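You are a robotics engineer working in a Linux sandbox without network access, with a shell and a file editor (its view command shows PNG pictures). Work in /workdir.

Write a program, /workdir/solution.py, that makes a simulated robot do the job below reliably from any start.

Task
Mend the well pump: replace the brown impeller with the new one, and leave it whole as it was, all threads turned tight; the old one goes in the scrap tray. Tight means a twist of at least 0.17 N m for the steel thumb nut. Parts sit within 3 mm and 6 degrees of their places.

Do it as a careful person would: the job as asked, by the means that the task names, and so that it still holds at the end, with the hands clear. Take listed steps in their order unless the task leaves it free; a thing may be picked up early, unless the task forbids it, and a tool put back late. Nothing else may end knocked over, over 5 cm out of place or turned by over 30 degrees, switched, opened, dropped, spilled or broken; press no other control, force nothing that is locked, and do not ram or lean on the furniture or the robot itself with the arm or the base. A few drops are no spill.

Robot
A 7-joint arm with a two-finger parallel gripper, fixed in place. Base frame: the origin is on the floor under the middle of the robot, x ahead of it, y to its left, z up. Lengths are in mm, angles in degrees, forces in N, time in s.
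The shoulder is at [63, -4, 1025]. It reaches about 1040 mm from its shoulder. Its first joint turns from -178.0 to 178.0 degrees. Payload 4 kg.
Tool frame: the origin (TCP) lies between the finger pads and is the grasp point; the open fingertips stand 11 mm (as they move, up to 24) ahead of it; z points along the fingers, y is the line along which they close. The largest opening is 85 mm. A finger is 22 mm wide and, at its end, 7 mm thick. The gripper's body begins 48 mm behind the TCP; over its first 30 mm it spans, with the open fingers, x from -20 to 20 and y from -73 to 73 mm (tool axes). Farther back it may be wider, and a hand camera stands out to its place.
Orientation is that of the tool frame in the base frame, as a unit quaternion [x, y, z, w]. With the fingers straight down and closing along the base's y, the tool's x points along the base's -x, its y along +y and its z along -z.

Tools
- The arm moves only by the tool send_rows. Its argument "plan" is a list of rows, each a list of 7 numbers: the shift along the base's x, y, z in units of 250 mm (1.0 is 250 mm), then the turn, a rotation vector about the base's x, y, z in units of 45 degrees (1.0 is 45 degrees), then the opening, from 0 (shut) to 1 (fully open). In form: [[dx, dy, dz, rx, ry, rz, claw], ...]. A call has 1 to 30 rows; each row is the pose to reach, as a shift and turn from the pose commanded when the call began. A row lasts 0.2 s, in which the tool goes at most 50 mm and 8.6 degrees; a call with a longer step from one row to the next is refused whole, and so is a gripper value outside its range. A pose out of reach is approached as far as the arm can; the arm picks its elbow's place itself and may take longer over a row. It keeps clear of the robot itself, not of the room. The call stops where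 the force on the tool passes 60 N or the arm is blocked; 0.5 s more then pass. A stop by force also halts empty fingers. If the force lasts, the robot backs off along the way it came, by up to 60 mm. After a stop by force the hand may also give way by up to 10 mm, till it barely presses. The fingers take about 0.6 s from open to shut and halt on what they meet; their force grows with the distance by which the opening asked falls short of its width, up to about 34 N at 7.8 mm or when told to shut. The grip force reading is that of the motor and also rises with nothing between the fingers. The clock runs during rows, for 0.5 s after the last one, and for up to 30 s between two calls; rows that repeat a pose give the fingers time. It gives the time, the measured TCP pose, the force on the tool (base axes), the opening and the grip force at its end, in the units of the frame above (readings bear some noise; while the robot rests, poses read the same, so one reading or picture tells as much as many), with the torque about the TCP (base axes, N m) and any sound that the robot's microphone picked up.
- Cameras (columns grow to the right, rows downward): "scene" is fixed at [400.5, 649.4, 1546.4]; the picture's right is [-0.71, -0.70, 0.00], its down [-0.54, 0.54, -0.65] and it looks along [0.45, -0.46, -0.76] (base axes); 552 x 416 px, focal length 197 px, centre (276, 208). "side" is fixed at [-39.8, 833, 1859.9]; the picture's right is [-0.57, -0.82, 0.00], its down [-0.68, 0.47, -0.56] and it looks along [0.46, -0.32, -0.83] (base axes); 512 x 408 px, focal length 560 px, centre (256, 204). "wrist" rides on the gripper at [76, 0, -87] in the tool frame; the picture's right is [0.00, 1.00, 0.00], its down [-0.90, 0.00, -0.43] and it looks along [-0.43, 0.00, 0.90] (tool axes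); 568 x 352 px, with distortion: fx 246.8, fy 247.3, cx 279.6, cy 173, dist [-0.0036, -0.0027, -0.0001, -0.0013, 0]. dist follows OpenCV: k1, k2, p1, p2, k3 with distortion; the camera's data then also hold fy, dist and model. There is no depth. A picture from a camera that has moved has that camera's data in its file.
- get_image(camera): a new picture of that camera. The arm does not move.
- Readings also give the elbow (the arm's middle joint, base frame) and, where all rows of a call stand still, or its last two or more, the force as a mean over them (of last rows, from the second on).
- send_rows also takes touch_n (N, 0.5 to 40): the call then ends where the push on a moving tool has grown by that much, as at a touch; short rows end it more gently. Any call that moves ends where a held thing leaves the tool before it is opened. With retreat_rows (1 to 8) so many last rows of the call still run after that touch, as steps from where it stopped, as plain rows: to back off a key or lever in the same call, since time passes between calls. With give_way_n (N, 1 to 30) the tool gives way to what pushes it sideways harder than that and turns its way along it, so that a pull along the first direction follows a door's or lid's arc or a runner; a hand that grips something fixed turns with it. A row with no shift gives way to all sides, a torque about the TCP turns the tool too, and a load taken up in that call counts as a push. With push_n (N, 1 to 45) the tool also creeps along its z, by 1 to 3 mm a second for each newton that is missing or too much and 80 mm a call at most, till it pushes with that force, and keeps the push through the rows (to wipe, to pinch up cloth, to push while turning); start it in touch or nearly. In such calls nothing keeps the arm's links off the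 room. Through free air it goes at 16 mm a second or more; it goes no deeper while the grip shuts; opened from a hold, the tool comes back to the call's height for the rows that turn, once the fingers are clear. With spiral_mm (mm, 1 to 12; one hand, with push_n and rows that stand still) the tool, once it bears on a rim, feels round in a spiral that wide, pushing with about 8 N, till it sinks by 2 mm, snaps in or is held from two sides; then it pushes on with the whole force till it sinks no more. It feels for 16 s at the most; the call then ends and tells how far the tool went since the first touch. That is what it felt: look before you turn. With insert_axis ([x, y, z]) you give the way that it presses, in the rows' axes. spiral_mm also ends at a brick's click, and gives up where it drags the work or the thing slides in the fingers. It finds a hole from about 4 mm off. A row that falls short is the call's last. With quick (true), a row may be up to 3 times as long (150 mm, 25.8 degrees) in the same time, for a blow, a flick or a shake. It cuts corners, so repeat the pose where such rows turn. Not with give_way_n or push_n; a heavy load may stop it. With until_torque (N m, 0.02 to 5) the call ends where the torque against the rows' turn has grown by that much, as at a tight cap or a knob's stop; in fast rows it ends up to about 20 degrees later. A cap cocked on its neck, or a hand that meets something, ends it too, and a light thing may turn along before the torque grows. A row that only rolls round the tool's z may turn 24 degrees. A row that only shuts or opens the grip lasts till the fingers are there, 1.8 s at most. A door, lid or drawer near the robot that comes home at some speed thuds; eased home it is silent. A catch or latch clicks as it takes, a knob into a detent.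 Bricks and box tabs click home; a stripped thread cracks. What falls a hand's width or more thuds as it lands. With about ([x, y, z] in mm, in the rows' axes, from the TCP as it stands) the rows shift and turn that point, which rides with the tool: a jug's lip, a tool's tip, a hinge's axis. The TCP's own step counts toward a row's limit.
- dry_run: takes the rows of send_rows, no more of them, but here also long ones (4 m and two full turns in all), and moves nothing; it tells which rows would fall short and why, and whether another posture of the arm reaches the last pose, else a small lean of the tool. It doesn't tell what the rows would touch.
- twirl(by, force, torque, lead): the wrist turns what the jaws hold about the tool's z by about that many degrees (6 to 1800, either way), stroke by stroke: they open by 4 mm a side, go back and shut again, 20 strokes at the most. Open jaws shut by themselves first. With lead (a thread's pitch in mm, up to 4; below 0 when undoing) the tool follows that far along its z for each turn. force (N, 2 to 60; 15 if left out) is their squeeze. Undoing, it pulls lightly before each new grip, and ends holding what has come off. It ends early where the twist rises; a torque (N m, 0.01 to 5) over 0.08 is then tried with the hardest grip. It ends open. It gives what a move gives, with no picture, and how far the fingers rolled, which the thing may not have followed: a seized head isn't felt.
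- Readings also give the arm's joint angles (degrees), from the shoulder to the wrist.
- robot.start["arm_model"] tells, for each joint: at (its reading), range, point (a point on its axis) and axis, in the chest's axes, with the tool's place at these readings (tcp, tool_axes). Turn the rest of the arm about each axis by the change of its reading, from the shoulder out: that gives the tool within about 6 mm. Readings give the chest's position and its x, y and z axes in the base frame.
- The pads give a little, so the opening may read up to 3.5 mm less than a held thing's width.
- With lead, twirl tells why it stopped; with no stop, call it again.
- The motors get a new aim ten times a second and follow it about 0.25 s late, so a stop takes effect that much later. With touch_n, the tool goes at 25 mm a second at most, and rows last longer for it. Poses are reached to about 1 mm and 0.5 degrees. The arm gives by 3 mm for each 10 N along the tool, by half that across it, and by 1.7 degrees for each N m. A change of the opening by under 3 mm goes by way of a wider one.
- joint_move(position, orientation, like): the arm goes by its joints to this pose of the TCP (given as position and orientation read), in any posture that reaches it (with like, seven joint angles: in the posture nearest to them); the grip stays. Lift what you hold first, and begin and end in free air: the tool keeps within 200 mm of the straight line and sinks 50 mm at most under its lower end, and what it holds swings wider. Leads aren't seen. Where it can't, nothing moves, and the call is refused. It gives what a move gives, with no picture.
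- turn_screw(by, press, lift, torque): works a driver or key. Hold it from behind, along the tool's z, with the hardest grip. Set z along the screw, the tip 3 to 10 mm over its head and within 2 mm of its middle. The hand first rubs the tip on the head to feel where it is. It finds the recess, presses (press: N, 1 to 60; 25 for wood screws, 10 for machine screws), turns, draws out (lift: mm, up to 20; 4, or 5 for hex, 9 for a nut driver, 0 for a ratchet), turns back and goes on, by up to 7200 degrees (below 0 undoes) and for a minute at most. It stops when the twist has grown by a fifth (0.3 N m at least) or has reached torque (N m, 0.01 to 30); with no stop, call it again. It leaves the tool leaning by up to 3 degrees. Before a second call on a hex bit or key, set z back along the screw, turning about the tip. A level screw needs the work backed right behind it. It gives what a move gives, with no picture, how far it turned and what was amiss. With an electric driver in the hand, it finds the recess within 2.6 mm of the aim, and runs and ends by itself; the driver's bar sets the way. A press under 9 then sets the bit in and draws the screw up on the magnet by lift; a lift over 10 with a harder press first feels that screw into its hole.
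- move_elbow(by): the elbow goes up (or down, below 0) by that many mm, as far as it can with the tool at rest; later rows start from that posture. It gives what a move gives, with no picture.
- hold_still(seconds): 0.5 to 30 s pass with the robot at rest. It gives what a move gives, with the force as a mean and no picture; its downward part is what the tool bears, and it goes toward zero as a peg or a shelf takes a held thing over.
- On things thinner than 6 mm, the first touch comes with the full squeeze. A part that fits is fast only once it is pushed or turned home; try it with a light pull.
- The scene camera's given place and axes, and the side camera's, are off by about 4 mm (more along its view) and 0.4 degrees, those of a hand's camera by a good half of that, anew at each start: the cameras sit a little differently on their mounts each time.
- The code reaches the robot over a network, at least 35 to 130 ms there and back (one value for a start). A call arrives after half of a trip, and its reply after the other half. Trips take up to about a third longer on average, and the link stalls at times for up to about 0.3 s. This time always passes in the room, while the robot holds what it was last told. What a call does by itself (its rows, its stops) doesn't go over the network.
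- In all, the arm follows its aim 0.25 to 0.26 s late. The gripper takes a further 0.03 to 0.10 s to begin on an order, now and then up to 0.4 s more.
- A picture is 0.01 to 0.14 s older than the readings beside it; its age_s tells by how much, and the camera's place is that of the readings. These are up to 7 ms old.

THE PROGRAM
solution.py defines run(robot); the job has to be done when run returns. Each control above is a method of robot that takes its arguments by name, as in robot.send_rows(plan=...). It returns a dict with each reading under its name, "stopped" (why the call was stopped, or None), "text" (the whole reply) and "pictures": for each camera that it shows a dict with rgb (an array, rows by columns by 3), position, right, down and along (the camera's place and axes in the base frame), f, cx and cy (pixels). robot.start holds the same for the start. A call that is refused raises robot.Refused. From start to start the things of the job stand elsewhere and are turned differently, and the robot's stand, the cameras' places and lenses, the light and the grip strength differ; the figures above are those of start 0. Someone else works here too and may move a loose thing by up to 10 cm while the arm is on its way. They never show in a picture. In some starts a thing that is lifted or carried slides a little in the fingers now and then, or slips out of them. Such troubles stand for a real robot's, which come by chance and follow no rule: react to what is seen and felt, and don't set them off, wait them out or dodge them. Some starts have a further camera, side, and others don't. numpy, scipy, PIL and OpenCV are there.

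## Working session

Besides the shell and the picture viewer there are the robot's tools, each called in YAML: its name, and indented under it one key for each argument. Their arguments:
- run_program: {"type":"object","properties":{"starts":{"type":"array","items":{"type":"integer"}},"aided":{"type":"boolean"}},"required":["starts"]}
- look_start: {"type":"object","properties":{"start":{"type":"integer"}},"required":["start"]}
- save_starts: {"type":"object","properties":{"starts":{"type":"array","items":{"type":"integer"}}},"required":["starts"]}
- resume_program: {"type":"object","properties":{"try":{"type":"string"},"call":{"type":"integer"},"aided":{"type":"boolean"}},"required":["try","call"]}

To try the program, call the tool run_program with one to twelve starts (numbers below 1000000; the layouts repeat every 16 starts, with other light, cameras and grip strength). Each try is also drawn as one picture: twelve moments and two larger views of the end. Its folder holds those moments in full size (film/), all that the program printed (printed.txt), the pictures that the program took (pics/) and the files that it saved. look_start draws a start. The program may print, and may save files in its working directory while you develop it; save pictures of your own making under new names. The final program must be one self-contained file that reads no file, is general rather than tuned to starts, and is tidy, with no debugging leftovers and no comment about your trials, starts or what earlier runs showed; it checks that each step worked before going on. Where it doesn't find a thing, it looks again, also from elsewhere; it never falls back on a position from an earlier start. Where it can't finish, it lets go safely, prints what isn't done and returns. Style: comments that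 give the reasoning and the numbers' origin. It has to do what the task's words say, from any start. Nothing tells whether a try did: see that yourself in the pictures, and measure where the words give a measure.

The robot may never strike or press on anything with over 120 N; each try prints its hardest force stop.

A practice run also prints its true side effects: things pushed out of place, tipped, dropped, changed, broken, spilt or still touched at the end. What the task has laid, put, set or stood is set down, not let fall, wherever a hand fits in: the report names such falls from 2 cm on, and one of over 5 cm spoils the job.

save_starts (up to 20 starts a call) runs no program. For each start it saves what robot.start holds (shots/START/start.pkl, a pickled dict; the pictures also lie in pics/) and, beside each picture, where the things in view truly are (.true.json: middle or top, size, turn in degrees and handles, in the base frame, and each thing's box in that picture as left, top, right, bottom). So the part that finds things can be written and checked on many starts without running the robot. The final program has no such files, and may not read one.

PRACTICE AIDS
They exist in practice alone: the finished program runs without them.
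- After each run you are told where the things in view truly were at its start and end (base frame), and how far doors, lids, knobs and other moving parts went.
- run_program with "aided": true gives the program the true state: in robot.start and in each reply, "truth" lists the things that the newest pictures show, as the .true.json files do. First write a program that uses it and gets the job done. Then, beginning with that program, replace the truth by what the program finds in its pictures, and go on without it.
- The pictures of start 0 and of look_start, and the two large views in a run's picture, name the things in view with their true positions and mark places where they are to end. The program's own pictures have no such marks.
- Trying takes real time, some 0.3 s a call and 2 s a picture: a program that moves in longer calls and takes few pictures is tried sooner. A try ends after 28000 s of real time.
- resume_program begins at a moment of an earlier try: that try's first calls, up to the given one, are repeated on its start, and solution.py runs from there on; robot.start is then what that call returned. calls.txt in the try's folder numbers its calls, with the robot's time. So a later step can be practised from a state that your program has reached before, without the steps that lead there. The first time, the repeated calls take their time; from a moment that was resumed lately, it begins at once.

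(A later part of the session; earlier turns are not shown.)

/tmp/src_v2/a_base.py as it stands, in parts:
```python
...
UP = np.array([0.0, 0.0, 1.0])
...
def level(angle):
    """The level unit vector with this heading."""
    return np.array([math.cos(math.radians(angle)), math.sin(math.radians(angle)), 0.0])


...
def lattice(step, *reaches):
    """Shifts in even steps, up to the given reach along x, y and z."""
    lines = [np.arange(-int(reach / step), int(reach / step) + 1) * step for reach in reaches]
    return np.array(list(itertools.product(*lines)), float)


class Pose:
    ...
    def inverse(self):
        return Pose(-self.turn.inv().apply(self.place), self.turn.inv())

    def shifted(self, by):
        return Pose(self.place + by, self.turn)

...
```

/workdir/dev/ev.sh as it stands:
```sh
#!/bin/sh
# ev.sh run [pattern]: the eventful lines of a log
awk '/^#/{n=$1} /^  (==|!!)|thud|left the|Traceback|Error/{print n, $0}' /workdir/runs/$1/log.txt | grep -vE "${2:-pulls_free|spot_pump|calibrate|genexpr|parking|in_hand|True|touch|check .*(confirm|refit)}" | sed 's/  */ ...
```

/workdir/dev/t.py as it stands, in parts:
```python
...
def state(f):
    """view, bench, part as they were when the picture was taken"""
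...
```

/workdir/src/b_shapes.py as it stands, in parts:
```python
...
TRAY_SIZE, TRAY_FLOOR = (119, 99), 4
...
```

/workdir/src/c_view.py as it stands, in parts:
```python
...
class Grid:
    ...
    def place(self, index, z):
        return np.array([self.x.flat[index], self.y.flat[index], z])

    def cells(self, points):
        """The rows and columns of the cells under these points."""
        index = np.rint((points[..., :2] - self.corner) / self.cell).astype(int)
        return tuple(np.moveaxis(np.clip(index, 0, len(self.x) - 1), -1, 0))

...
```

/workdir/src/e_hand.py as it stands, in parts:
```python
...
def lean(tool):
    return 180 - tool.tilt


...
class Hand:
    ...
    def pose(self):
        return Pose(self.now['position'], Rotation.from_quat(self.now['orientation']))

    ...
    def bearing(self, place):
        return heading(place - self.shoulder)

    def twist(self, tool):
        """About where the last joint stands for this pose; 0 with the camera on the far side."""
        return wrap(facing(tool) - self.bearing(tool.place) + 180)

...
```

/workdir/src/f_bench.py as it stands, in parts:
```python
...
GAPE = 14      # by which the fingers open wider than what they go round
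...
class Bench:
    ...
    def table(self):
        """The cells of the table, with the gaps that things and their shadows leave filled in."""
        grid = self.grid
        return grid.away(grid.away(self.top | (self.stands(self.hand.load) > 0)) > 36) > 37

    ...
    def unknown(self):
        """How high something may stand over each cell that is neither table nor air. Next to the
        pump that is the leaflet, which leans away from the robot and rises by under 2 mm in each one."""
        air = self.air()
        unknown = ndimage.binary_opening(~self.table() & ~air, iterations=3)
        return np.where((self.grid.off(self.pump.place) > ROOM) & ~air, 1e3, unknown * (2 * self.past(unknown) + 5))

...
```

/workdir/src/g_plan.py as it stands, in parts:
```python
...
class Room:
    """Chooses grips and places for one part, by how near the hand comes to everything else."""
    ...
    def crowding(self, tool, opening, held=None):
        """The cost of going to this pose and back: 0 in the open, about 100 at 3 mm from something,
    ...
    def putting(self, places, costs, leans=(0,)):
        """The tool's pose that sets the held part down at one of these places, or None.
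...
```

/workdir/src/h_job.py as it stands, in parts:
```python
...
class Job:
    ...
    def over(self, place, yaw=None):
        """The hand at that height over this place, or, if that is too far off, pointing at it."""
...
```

```bash
cd /workdir && sed -n 311,600p src/h_job.py
```

```text
    def set_down(self, part, goal, slack):
        """Lower the held part till it bears, and let go; not if it bears more than slack too high,
        or not at all. A part that is let go aslant may tip or roll, and is found anew."""
        hand = self.hand
        self.travel(goal.shifted(25 * UP))
        if hand.move(goal.shifted(-slack * UP - 7 * UP), step=3, touch_n=4) or hand.pose.place[2] > goal.place[2] + slack:
            return False
        pose = hand.pose * part.held
        self.let_go(part, upright([*pose.place[:2], goal(part.held.place)[2]], pose.yaw))
        if pose.tilt > 12:
            self.seek(part, pose.place)
        return True

    def park(self, part):
        bench = self.bench
        for slack in (5, 15, 15, 15):
            keep_clear = [thing.pose.place for thing in (self.new, bench.tray) if thing.pose]
            goal = Room(bench, part).parking(keep_clear)
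            self.travel(self.over(goal.place, facing(goal)))
            self.check_hold(part)
            goal = Room(bench, part).parking(keep_clear)
            if self.set_down(part, goal, slack):
                return True
            bench.lumps[bench.grid.off(goal(part.held.place)) < 25] = True
        raise Failed(f'the {part.name} could not be set down')

    def fetch(self, part):
        """Pick the part up in the plain grip, wherever it lies by now. If it is on its side or hard
        to get at, it is first taken by any grip and stood in the open, as often as that needs."""
        bench = self.bench
        for attempt in range(15):
            if part.pose is part.seat:
                return self.take(part)
            # Look from the height of the pump, and again from close by: someone may have moved it.
            goal = Room(bench, part).plain_grip()
            self.travel(self.over(part.pose(part.shape.middle), goal and facing(goal)), 85)
            if not self.confirm(part):
                continue
            room = Room(bench, part)
            plain = room.plain_grip()
            goal, width = (plain, part.width) if plain else room.any_grip()
            grip = part.pose.inverse() * goal
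            self.travel(goal * Pose(-HOVER * UP), width + GAPE)
            if not self.confirm(part):
                continue
            pose = part.pose
            if self.grip(part, pose, pose * grip, width):
                if plain and part.shape is NUT and length(pose.place - part.seat.place) < self.THREAD + 2:
                    self.unscrew(part, self.THREAD)
                if not plain:
                    self.park(part)
                elif part.shape is IMPELLER and self.hand.opening > self.FLATS and attempt < 8:
                    self.check_hold(part)  # which shows the way round it is
                    self.let_go(part, self.hand.pose * part.held)
                else:
                    return
            else:
                self.seek(part, pose.place)
        raise Failed(f'the {part.name} could not be picked up')

    # ------------------------------------------------------------ taking the pump apart

    def strip(self):
        """Take parts off, down to the brown impeller, which goes in the tray. Gives them in order."""
        off = []
        for part in (*self.nuts, self.head, self.sleeve, *sum(self.stages, ())):
            try:
                self.carry(part, lambda part: self.scrap(part) if part.colour == 'brown' else self.park(part))
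            except Failed:  # what has slipped into a corner of the tray may stay there
                if not (part.colour == 'brown' and part.pose and self.in_tray(part)):
                    raise
            off.append(part)
            if part.colour == 'brown':
                return off
        raise Failed('there is no brown impeller in the pump')

    def take(self, part):
        """Take a part from its seat. The head is gripped by two flats of its boss; the parts under
        it 30 degrees off the line of the rods, so that neither rod hides them from the camera."""
        hand, bench, shape = self.hand, self.bench, part.shape
        if shape is NUT:
            part.yaw = hand.bearing(part.seat.place) + 180 - Hand.TWIST
        else:
            yaws = bench.pump.yaw + np.array((90, -90) if shape is HEAD else (30, -30, 150, -150))
            part.yaw = min(yaws, key=lambda yaw: abs(hand.twist(hand_down(bench.pump.place, yaw))))
        for _ in range(3):
            self.travel(hand_down(part.seat.place + (part.hold + HOVER) * UP, part.yaw), part.width + GAPE)
            view = self.look(part)
            pose = fit([view], shape, part.seat, [1, 1, 0, 0, 0, 1.0 * (shape is HEAD)])
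            if shape is IMPELLER:
                part.colour = 'brown'
                if not bench.looks_like(part, view, pose):
                    part.colour = 'white'
            if self.grip(part, pose, hand_down(pose.place + part.hold * UP, part.yaw), part.width):
                if shape is NUT:
                    part.seat = Pose((part.seat.place + pose.place) / 2, part.seat.turn)
                    self.unscrew(part, 0.0)
                return
        raise Failed(f'the {part.name} could not be gripped')

    def regrip(self, nut, twist, raised):
        """Open, turn back to this twist, and shut again; raised is how far the nut is off its seat."""
        hand = self.hand
        goal = hand.twisted(nut.seat.place + (nut.hold + raised) * UP, twist)
        hand.fingers(nut.width + 8)
        hand.settle()
        turn = twist - hand.twist(hand.aim)
        count = math.ceil(abs(turn) / 12) or 1
        hand.send([((goal.place - hand.aim.place) * t, -hand.aim.axis * turn * t)
                   for t in np.arange(1, count + 1) / count])
        hand.fingers(0)
        if abs(hand.opening - nut.width) > 3:
            raise Lost
        self.hold(nut, nut.seat.shifted(raised * UP))
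        nut.pose = nut.seat

    def pulls_free(self):
        """Pull lightly: 6 mm of the arm's give is about 15 N. If the nut holds, go back."""
        hand = self.hand
        before = hand.pose.place[2]
        hand.rise(6, step=3, rest=1)
        if hand.pose.place[2] > before + 4:
            return True
        hand.rise(-6)
        return False

    def unscrew(self, nut, raised):
        rise = self.PITCH * self.STROKE / 360
        for _ in range(15):
            if raised > self.THREAD - 0.5 and self.pulls_free():
                nut.pose = None
                return
            self.regrip(nut, -Hand.TWIST, raised)
            self.hand.roll(self.STROKE, rise)
            raised = min(raised + rise, self.THREAD)
        raise Failed('a nut does not come off')

    def scrap(self, old):
        bench = self.bench
        for slack in (5, 15, 15, 15):
            self.travel(self.over(bench.tray.pose.place).shifted(30 * UP))
            if not bench.track_tray(self.check_hold(old)):
                self.seek_tray(bench.tray.pose.place)
            shifts = lattice(12, 24, 12, 0)
            places = bench.tray.pose(shifts + TRAY_FLOOR * UP)
            goal = Room(bench, old).putting(places, np.linalg.norm(shifts, axis=1), leans=range(0, 36, 4))
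            if goal and self.set_down(old, goal, slack):
                return self.in_tray(old)
        raise Failed('the brown impeller could not be laid in the tray')

    # ------------------------------------------------------------ putting the pump together

    def tool_for(self, part, place, yaw):
        """The tool's pose, at about this yaw, in which the held part stands upright at the place."""
        turn = hand_down(place, yaw).turn
        turn = Rotation.align_vectors([UP], [(turn * part.held.turn).apply(UP)])[0] * turn
        return Pose(place - turn.apply(part.held.place), turn)

    def lower_onto(self, part, yaw, meets, home):
        """Lower the held part over its seat. meets is the height of its underside at which it
        first comes on something, and home that at which it is down. Tells whether it got there."""
        hand = self.hand
        place = np.array([*part.seat.place[:2], self.bench.z + home])
        entry = max(meets, SHAFT_TOP) - home

        def short():
            return hand.pose.place[2] - goal.place[2]

        # Each try looks anew how the part is held. The six-sided bore has 8 degrees of play.
        for turn in (0, 12, -12):
            self.travel(self.tool_for(part, place + (entry + 22) * UP, yaw))
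            self.check_hold(part)
            if lean(part.held) > 12:
                break
            if part.shape is IMPELLER:
                yaw = facing(hand.pose) + wrap(part.seat.yaw + turn - (hand.pose * part.held).yaw, 60)
            elif part.shape is HEAD:
                yaw = facing(hand.pose) + wrap(part.seat.yaw - (hand.pose * part.held).yaw, 180)
            goal = self.tool_for(part, place, yaw)
            hand.creep(goal, [entry + 13, *(meets - home + np.array([9, 5, 2]))])
            hand.move(goal.shifted(-6 * UP), step=3, touch_n=10)
            if short() > 2.5:
                hand.send([(np.zeros(3), np.zeros(3))] * 2, push_n=10, spiral_mm=4)
            if short() > 2.5:
                hand.rise(-short() - 6, step=3, touch_n=10)
            # What is well on the shaft and sticks is held askew by the fingers; let go, it slides home.
            if short() < 2.5 or (part.shape is IMPELLER and short() < meets - home - 8):
                return True
        self.park(part)  # to grip it afresh
        return False

    def refit(self, part):
        home = part.seat.place[2] - self.bench.z
        meets = {HEAD: ROD_TOP - 13, SLEEVE: SHAFT_TOP - 9, DIFFUSER: home + STAGE, IMPELLER: SHAFT_TOP}[part.shape]
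        if not self.lower_onto(part, part.yaw, meets, home):
            return False
        self.let_go(part, part.seat)
        if self.bench.check(part, self.look(part), 2)[0] < LIKELY - 0.1:
            raise Lost
        return True

    def screw_on(self, nut):
        """Start the nut and run it down till it is just short of the head. If one were tightened
        while the other ear is free, it would lever the head up out of the sleeve."""
        hand, gap = self.hand, self.THREAD
        if not self.lower_onto(nut, hand.bearing(nut.seat.place) + 180 + Hand.TWIST, ROD_TOP, NUT_SEAT + gap):
            return False
        for _ in range(5):
            self.regrip(nut, Hand.TWIST, gap)
            if gap > self.THREAD - self.PITCH:
                hand.rise(-2)  # about 5 N, so that the thread takes
            # The first run stays well short, since only a touch tells where the nut has got to.
            angle = 360 * (gap - (1.5 if gap > 3 else self.SHORT)) / self.PITCH
            while angle > 0:
                stroke = min(angle, self.STROKE)
                hand.roll(-stroke, -self.PITCH * stroke / 360)
                angle, gap = angle - stroke, gap - self.PITCH * stroke / 360
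                if angle > 0:
                    self.regrip(nut, Hand.TWIST, gap)
            self.let_go(nut, nut.seat)
            gap = self.touch(nut.seat([0, 0, NUT.height]))
            if gap is None:
                raise Lost
            if gap < 2 * self.SHORT:
                return True
            self.come_down_on(nut, gap)
        raise Failed('a nut does not run down its thread')

    def come_down_on(self, nut, raised):
        """Put the open fingers round a nut that is on its thread, with a whole stroke ahead."""
        goal = self.hand.twisted(nut.seat.place + (nut.hold + raised) * UP, Hand.TWIST)
        self.travel(goal.shifted(HOVER * UP), nut.width + 8)
        if not self.hand.creep(goal, (20, 3)):
            raise Failed('the fingers do not get round a nut')

    def tighten(self, nut):
        """Turn in small steps till the nut is tight, or has been firm for 60 degrees, over which the
        twist would grow by 0.9 N m if the pads held. Gives how far it turned before it was firm."""
        hand, firm = self.hand, None
        self.come_down_on(nut, self.SHORT)
        self.regrip(nut, Hand.TWIST, self.SHORT)
        for angle in range(5, 900, 5):
            if hand.twist(hand.aim) < 5 - Hand.TWIST:
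                self.regrip(nut, Hand.TWIST, self.SHORT)
            hand.roll(-5, step=2.5)
            twist = hand.now['ft_torque'][2]
            if firm is None and twist > self.FIRM:
                firm = angle
            if twist > self.TIGHT or (firm and angle >= firm + 60):
                self.let_go(nut, nut.seat)
                return firm
        raise Failed('a nut does not get tight')

    def tighten_all(self):
        """Each nut in turn, till both are found still tight: 35 degrees are the give of the pads and the arm."""
        turned = []
        for nut in self.nuts * 5:
            turned.append(self.tighten(nut))
            if len(turned) > 2 and max(turned[-2:]) <= 35:
                return
        raise Failed('the nuts do not stay tight')

    def withdraw(self):
        """Leave nothing in the hand, and the hand clear."""
        hand, part = self.hand, self.hand.load
        if self.bench is None:
            return
        if part and part.pose is None:
            try:
                self.park(part)
            except (Failed, Lost):
                if hand.load and hand.opening > 6:  # lay it on whatever is below
                    hand.move(Pose([*hand.aim.place[:2], self.bench.z], hand.aim.turn), step=5, touch_n=4)
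        hand.fingers(max(hand.asked, hand.opening + 8))
        hand.rise(max(self.clear_height(hand.aim) + 40 - hand.aim.place[2], 1), step=25)


def run(robot):
    job = Job(robot)
    for step in (job.run, job.withdraw):
        try:
            step()
        except (Failed, Lost, robot.Refused) as trouble:
            print(f'Stopped: {str(trouble) or "a part is not where it should be"}.')
    print('Not done: ' + ', '.join(job.left) + '.' if job.left else 'The pump is mended.')
```

run_program:
  starts: [32,43,27,59,44,45,46,47]
  aided: true

```text
start 32: the program ran to its end; ended at 978 s after 532 calls; force stops 0; side effects: none; picture: runs/022_start32/film.png
truly, at the start (base frame, mm): impeller middle [438.0, 350.0, 729.0], turned -15.0 degrees; steel sleeve middle [548.0, 463.0, 803.0], turned -45.0 degrees; brass pump head middle [548.0, 463.0, 859.0], turned -45.0 degrees; steel thumb nut middle [511.0, 500.0, 860.0], turned -45.0 degrees; steel thumb nut middle [585.0, 426.0, 860.0], turned -45.0 degrees; scrap tray top [427.0, 569.0, 724.0], turned -20.0 degrees
truly, at the end (base frame, mm): impeller middle [548.0, 463.0, 822.0], turned 75.0 degrees; steel sleeve middle [549.0, 463.0, 803.0], turned -47.0 degrees; brass pump head middle [548.0, 463.0, 859.0], turned -45.0 degrees; steel thumb nut middle [511.0, 500.0, 860.0], turned 174.0 degrees; steel thumb nut middle [585.0, 426.0, 860.0], turned 147.0 degrees; brown impeller middle [426.0, 567.0, 733.0], turned 12.0 degrees; scrap tray top [427.0, 569.0, 724.0], turned -20.0 degrees; scrap tray middle [427.0, 569.0, 734.0], turned -20.0 degrees; pump leaflet middle [809.0, 608.0, 853.0], turned -60.0 degrees
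The pump is mended.

start 43: the program ran to its end; ended at 999 s after 566 calls; force stops 0; side effects: none; picture: runs/022_start43/film.png
truly, at the start (base frame, mm): impeller middle [214.0, 637.0, 729.0], turned -17.0 degrees; steel sleeve middle [477.0, 534.0, 803.0], turned -45.0 degrees; brass pump head middle [477.0, 534.0, 859.0], turned -45.0 degrees; steel thumb nut middle [441.0, 571.0, 860.0], turned -45.0 degrees; steel thumb nut middle [514.0, 497.0, 860.0], turned -45.0 degrees; scrap tray top [341.0, 693.0, 724.0], turned -33.0 degrees
truly, at the end (base frame, mm): impeller middle [477.0, 533.0, 822.0], turned 76.0 degrees; steel sleeve middle [477.0, 534.0, 803.0], turned -44.0 degrees; brass pump head middle [477.0, 533.0, 859.0], turned -45.0 degrees; steel thumb nut middle [441.0, 571.0, 860.0], turned 21.0 degrees; steel thumb nut middle [514.0, 497.0, 860.0], turned 122.0 degrees; brown impeller middle [342.0, 691.0, 733.0], turned -68.0 degrees; scrap tray top [341.0, 693.0, 724.0], turned -33.0 degrees; scrap tray middle [341.0, 693.0, 734.0], turned -33.0 degrees; pump leaflet middle [599.0, 774.0, 853.0], turned -26.0 degrees
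The pump is mended.

start 27: the program ran to its end; ended at 1050 s after 573 calls; force stops 0; side effects: none; picture: runs/022_start27/film.png
truly, at the start (base frame, mm): impeller middle [214.0, 637.0, 729.0], turned -17.0 degrees; steel sleeve middle [477.0, 534.0, 803.0], turned -45.0 degrees; brass pump head middle [477.0, 534.0, 859.0], turned -45.0 degrees; steel thumb nut middle [441.0, 571.0, 860.0], turned -45.0 degrees; steel thumb nut middle [514.0, 497.0, 860.0], turned -45.0 degrees; scrap tray top [341.0, 693.0, 724.0], turned -33.0 degrees
truly, at the end (base frame, mm): impeller middle [477.0, 534.0, 822.0], turned 144.0 degrees; steel sleeve middle [478.0, 534.0, 803.0], turned -45.0 degrees; brass pump head middle [478.0, 533.0, 859.0], turned -45.0 degrees; steel thumb nut middle [441.0, 571.0, 860.0], turned 71.0 degrees; steel thumb nut middle [514.0, 497.0, 860.0], turned 87.0 degrees; brown impeller middle [342.0, 693.0, 733.0], turned -67.0 degrees; scrap tray top [341.0, 693.0, 724.0], turned -33.0 degrees; scrap tray middle [341.0, 693.0, 734.0], turned -33.0 degrees; pump leaflet middle [599.0, 774.0, 853.0], turned -26.0 degrees
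The pump is mended.

start 59: the program ran to its end; ended at 976 s after 525 calls; force stops 0; side effects: none; picture: runs/022_start59/film.png
truly, at the start (base frame, mm): impeller middle [214.0, 637.0, 729.0], turned -17.0 degrees; steel sleeve middle [477.0, 534.0, 803.0], turned -45.0 degrees; brass pump head middle [477.0, 534.0, 859.0], turned -45.0 degrees; steel thumb nut middle [441.0, 571.0, 860.0], turned -45.0 degrees; steel thumb nut middle [514.0, 497.0, 860.0], turned -45.0 degrees; scrap tray top [341.0, 693.0, 724.0], turned -33.0 degrees
truly, at the end (base frame, mm): impeller middle [477.0, 534.0, 822.0], turned 137.0 degrees; steel sleeve middle [477.0, 534.0, 803.0], turned -45.0 degrees; brass pump head middle [477.0, 534.0, 859.0], turned -45.0 degrees; steel thumb nut middle [441.0, 571.0, 860.0], turned 25.0 degrees; steel thumb nut middle [514.0, 497.0, 860.0], turned 116.0 degrees; brown impeller middle [340.0, 692.0, 733.0], turned -67.0 degrees; scrap tray top [341.0, 694.0, 724.0], turned -33.0 degrees; scrap tray middle [341.0, 694.0, 734.0], turned -33.0 degrees; pump leaflet middle [599.0, 774.0, 853.0], turned -26.0 degrees
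The pump is mended.

start 44: the program ran to its end; ended at 1049 s after 590 calls; force stops 0; side effects: none; picture: runs/022_start44/film.png
truly, at the start (base frame, mm): impeller middle [689.0, -9.0, 729.0], turned 98.0 degrees; steel sleeve middle [615.0, -60.0, 803.0], turned -90.0 degrees; brass pump head middle [615.0, -60.0, 859.0], turned -90.0 degrees; steel thumb nut middle [615.0, -8.0, 860.0], turned -90.0 degrees; steel thumb nut middle [615.0, -112.0, 860.0], turned -90.0 degrees; scrap tray top [529.0, 160.0, 724.0], turned -38.0 degrees; scrap tray middle [529.0, 160.0, 734.0], turned -38.0 degrees
truly, at the end (base frame, mm): impeller middle [615.0, -60.0, 822.0], turned 30.0 degrees; steel sleeve middle [615.0, -60.0, 803.0], turned -91.0 degrees; brass pump head middle [615.0, -61.0, 859.0], turned -90.0 degrees; steel thumb nut middle [615.0, -8.0, 860.0], turned -103.0 degrees; steel thumb nut middle [615.0, -112.0, 860.0], turned -151.0 degrees; brown impeller middle [528.0, 158.0, 733.0], turned 3.0 degrees; scrap tray top [529.0, 160.0, 724.0], turned -38.0 degrees; scrap tray middle [529.0, 160.0, 734.0], turned -38.0 degrees
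The nut is neither in the fingers nor in its place; looking for it.
The pump is mended.

start 45: the program ran to its end; ended at 1024 s after 563 calls; force stops 0; side effects: none; picture: runs/022_start45/film.png
truly, at the start (base frame, mm): impeller middle [448.0, 540.0, 729.0], turned 75.0 degrees; steel sleeve middle [510.0, 465.0, 803.0], turned 0.0 degrees; brass pump head middle [510.0, 465.0, 859.0], turned 0.0 degrees; steel thumb nut middle [458.0, 465.0, 860.0], turned 0.0 degrees; steel thumb nut middle [562.0, 465.0, 860.0], turned 0.0 degrees; scrap tray top [281.0, 427.0, 724.0], turned 33.0 degrees; scrap tray middle [281.0, 427.0, 734.0], turned 33.0 degrees
truly, at the end (base frame, mm): impeller middle [510.0, 465.0, 822.0], turned 1.0 degrees; steel sleeve middle [510.0, 465.0, 803.0], turned 10.0 degrees; brass pump head middle [509.0, 466.0, 859.0], turned -1.0 degrees; steel thumb nut middle [458.0, 465.0, 860.0], turned -37.0 degrees; steel thumb nut middle [562.0, 465.0, 860.0], turned 102.0 degrees; brown impeller middle [282.0, 426.0, 733.0], turned 78.0 degrees; scrap tray top [281.0, 427.0, 724.0], turned 33.0 degrees; scrap tray middle [281.0, 427.0, 734.0], turned 33.0 degrees; pump leaflet middle [418.0, 764.0, 853.0], turned 14.0 degrees
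The pump is mended.

start 46: the program ran to its end; ended at 962 s after 544 calls; force stops 0; side effects: none; picture: runs/022_start46/film.png
truly, at the start (base frame, mm): impeller middle [378.0, 398.0, 729.0], turned 162.0 degrees; steel sleeve middle [442.0, 428.0, 803.0], turned -45.0 degrees; brass pump head middle [442.0, 428.0, 859.0], turned -45.0 degrees; steel thumb nut middle [405.0, 464.0, 860.0], turned -45.0 degrees; steel thumb nut middle [479.0, 391.0, 860.0], turned -45.0 degrees; scrap tray top [261.0, 593.0, 724.0], turned -15.0 degrees
truly, at the end (base frame, mm): impeller middle [442.0, 428.0, 822.0], turned 80.0 degrees; steel sleeve middle [443.0, 428.0, 803.0], turned -45.0 degrees; brass pump head middle [443.0, 428.0, 859.0], turned -45.0 degrees; steel thumb nut middle [405.0, 464.0, 860.0], turned 178.0 degrees; steel thumb nut middle [479.0, 391.0, 860.0], turned -44.0 degrees; brown impeller middle [262.0, 594.0, 733.0], turned -64.0 degrees; scrap tray top [261.0, 593.0, 724.0], turned -15.0 degrees; scrap tray middle [261.0, 593.0, 734.0], turned -15.0 degrees
The pump is mended.

start 47: the program ran to its end; ended at 980 s after 555 calls; force stops 0; side effects: none; picture: runs/022_start47/film.png
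truly, at the start (base frame, mm): impeller middle [667.0, 315.0, 729.0], turned -18.0 degrees; steel sleeve middle [548.0, 180.0, 803.0], turned -45.0 degrees; brass pump head middle [548.0, 180.0, 859.0], turned -45.0 degrees; steel thumb nut middle [511.0, 217.0, 860.0], turned -45.0 degrees; steel thumb nut middle [585.0, 143.0, 860.0], turned -45.0 degrees; scrap tray top [403.0, 179.0, 724.0], turned -145.0 degrees; scrap tray middle [403.0, 179.0, 734.0], turned -145.0 degrees
truly, at the end (base frame, mm): impeller middle [548.0, 180.0, 822.0], turned 74.0 degrees; steel sleeve middle [548.0, 180.0, 803.0], turned -45.0 degrees; brass pump head middle [548.0, 180.0, 859.0], turned -45.0 degrees; steel thumb nut middle [511.0, 217.0, 860.0], turned -172.0 degrees; steel thumb nut middle [585.0, 143.0, 860.0], turned 143.0 degrees; brown impeller middle [412.0, 189.0, 733.0], turned -77.0 degrees; scrap tray top [403.0, 179.0, 724.0], turned -145.0 degrees; scrap tray middle [403.0, 179.0, 734.0], turned -145.0 degrees
The pump is mended.
```

View /workdir/runs/022_start43/film.png

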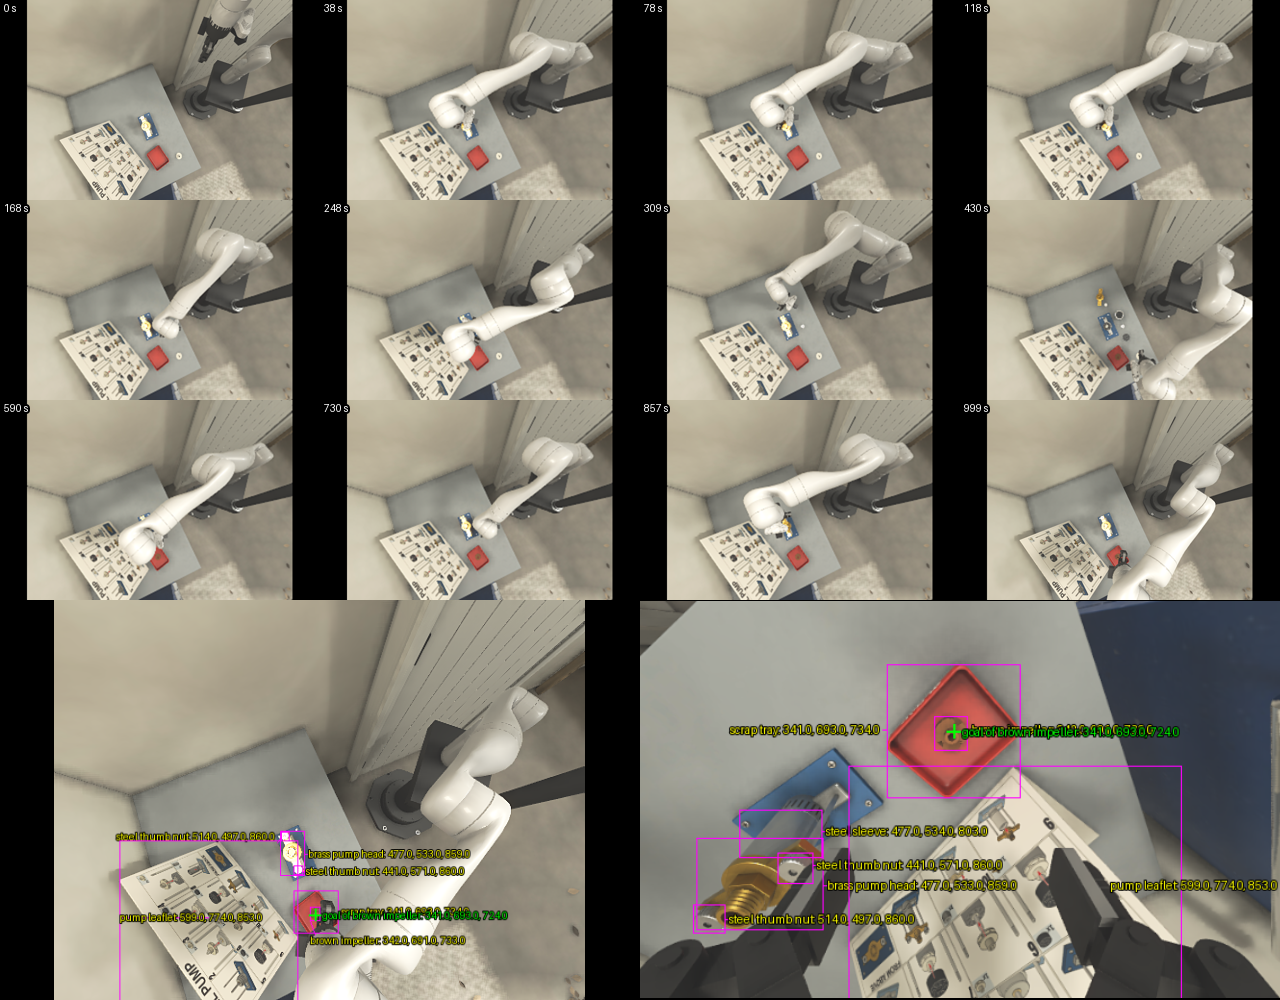

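```bash
cd /workdir && for s in 32 43 44; do echo "--- $s"; dev/ev.sh 022_start$s | tail -32; done; cat /tmp/t63.py
```

```text
--- 32
#198 == check (new impeller) -> (0.03, P([440.45 350.45 720. ] yaw 0.0 tilt 0.0)) take_stock
#198 == find (new impeller) -> (0.67, P([481.05 367.1 720. ] yaw 0.0 tilt 0.0)) take_stock
#201 == check (new impeller) -> (0.06, P([479.27 365.26 720. ] yaw 0.0 tilt 0.0)) take_stock
#201 == find (new impeller) -> (0.72, P([501.86 375.48 720. ] yaw 0.0 tilt 0.0)) take_stock
#497 == tighten (nut) -> 135 
#514 == tighten (nut) -> 35 
#528 == tighten (nut) -> 5 
--- 43
#502 == tighten (nut) -> 240 
#534 == tighten (nut) -> 65 
#549 == tighten (nut) -> 5 
#562 == tighten (nut) -> 20 
--- 44
#384 #384 screw_on>lower_onto>travel>rise>move t726 [652.5, 84.5, 852] y-80.0 l0.3 F [0.5, 0.0, 0] Tz 0.03 op 0.0 stopped in row 9: the held thing lef
#385 !! lower_onto (nut) Lost()
#385 !! screw_on (nut) Lost()
#403 == lying (nut) -> (0.63, P([659.03 86.87 720] yaw 0.0 tilt 0.0)) 
#403 == SEEK nut pump-rel [147.08 -44.24 7] tilt 0 ('err', ([-0.03, 0.13, -0]), 'true tilt', 0)
#526 == tighten (nut) -> 210 
#562 == tighten (nut) -> 105 
#572 == tighten (nut) -> 5 
#586 == tighten (nut) -> 15 
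exec(open('/workdir/dev/t.py').read())
v,B,part=state('runs/021_start43/018_check_hold_impeller.pkl'); H=B.hand; t0=B.tray.pose
J=Job.__new__(Job); J.hand,J.bench=H,B
for d in (-60,0,50,100):
    B.tray.pose=t0.shifted(d*level(H.bearing(t0.place))); R=Room(B,part); shifts=lattice(12,24,12,0); t=time.time()
    g=R.putting(B.tray.pose(shifts+TRAY_FLOOR*UP),np.linalg.norm(shifts,axis=1),range(0,36,4))
    o=J.over(B.tray.pose.place)
    print(d,g and (B.tray.pose.inverse()((g*part.held).place),round(lean(g)),round(H.twist(g)),round(R.crowding(g,part.gripped+GAPE,part.held))),round(time.time()-t,1),o.place,round(lean(o)))
```

```bash
cd /workdir && cat > /tmp/t64.py <<'E'
exec(open('/workdir/dev/t.py').read())
v,B,part=state('runs/021_start43/018_check_hold_impeller.pkl'); H=B.hand; t0=B.tray.pose
J=Job.__new__(Job); J.hand,J.bench=H,B
print(t0.place,B.pump.place,H.shoulder)
for a in range(0,360,45):
  for d in (100,):
    B.tray.pose=t0.shifted(d*level(H.bearing(t0.place)+a)); R=Room(B,part); shifts=lattice(12,24,12,0); t=time.time()
    g=R.putting(B.tray.pose(shifts+TRAY_FLOOR*UP),np.linalg.norm(shifts,axis=1),range(0,36,4))
    o=J.over(B.tray.pose.place)
    c=B.grid.cells(B.tray.pose.place)
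    print(a,d,B.tray.pose.place.round(),'unk',B.unknown()[c],'tab',B.table()[c],g and (B.tray.pose.inverse()((g*part.held).place).round(),round(lean(g)),round(H.twist(g)),round(R.crowding(g,part.gripped+GAPE,part.held))),round(time.time()-t,1),o.place.round(),round(lean(o)))
E
python /tmp/t64.py; awk 'length>120{print FILENAME":"FNR": "length}' src/[a-h]_*.py
```

```text
[343.05 692.62 720.2 ] [477.34 533.52 720.2 ] [  60.1   -0.1 1024.9]
0 100 [381. 785. 720.] unk 0.0 tab True None 1.0 [ 339.  682. 1059.] 18
45 100 [304. 785. 720.] unk -0.0 tab True (array([25.,  9., 11.]), 20, 14, 201) 1.3 [ 291.  694. 1025.] 14
90 100 [250. 730. 720.] unk -0.0 tab True (array([ 0., -1.,  7.]), 8, 105, 92) 1.7 [255. 696. 934.] 7
135 100 [251. 654. 720.] unk -0.0 tab True (array([-12.,   0.,   4.]), 0, 135, 91) 2.7 [251. 654. 917.] 0
180 100 [305. 600. 720.] unk -0.0 tab True (array([ 0., -1.,  5.]), 4, 45, 81) 2.0 [305. 600. 917.] 0
225 100 [382. 600. 720.] unk -0.0 tab True (array([12., -1.,  5.]), 4, 105, 104) 3.0 [382. 600. 917.] 0
270 100 [436. 655. 720.] unk -0.0 tab True (array([ 0., -1.,  7.]), 8, -75, 214) 2.4 [422. 630. 935.] 7
315 100 [435. 731. 720.] unk 0.0 tab True None 1.5 [ 391.  646. 1056.] 16
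src/e_hand.py:170: 121
src/f_bench.py:153: 121
src/f_bench.py:295: 123
src/g_plan.py:47: 125
src/g_plan.py:76: 121
src/h_job.py:182: 127
src/h_job.py:289: 121
src/h_job.py:317: 122
```

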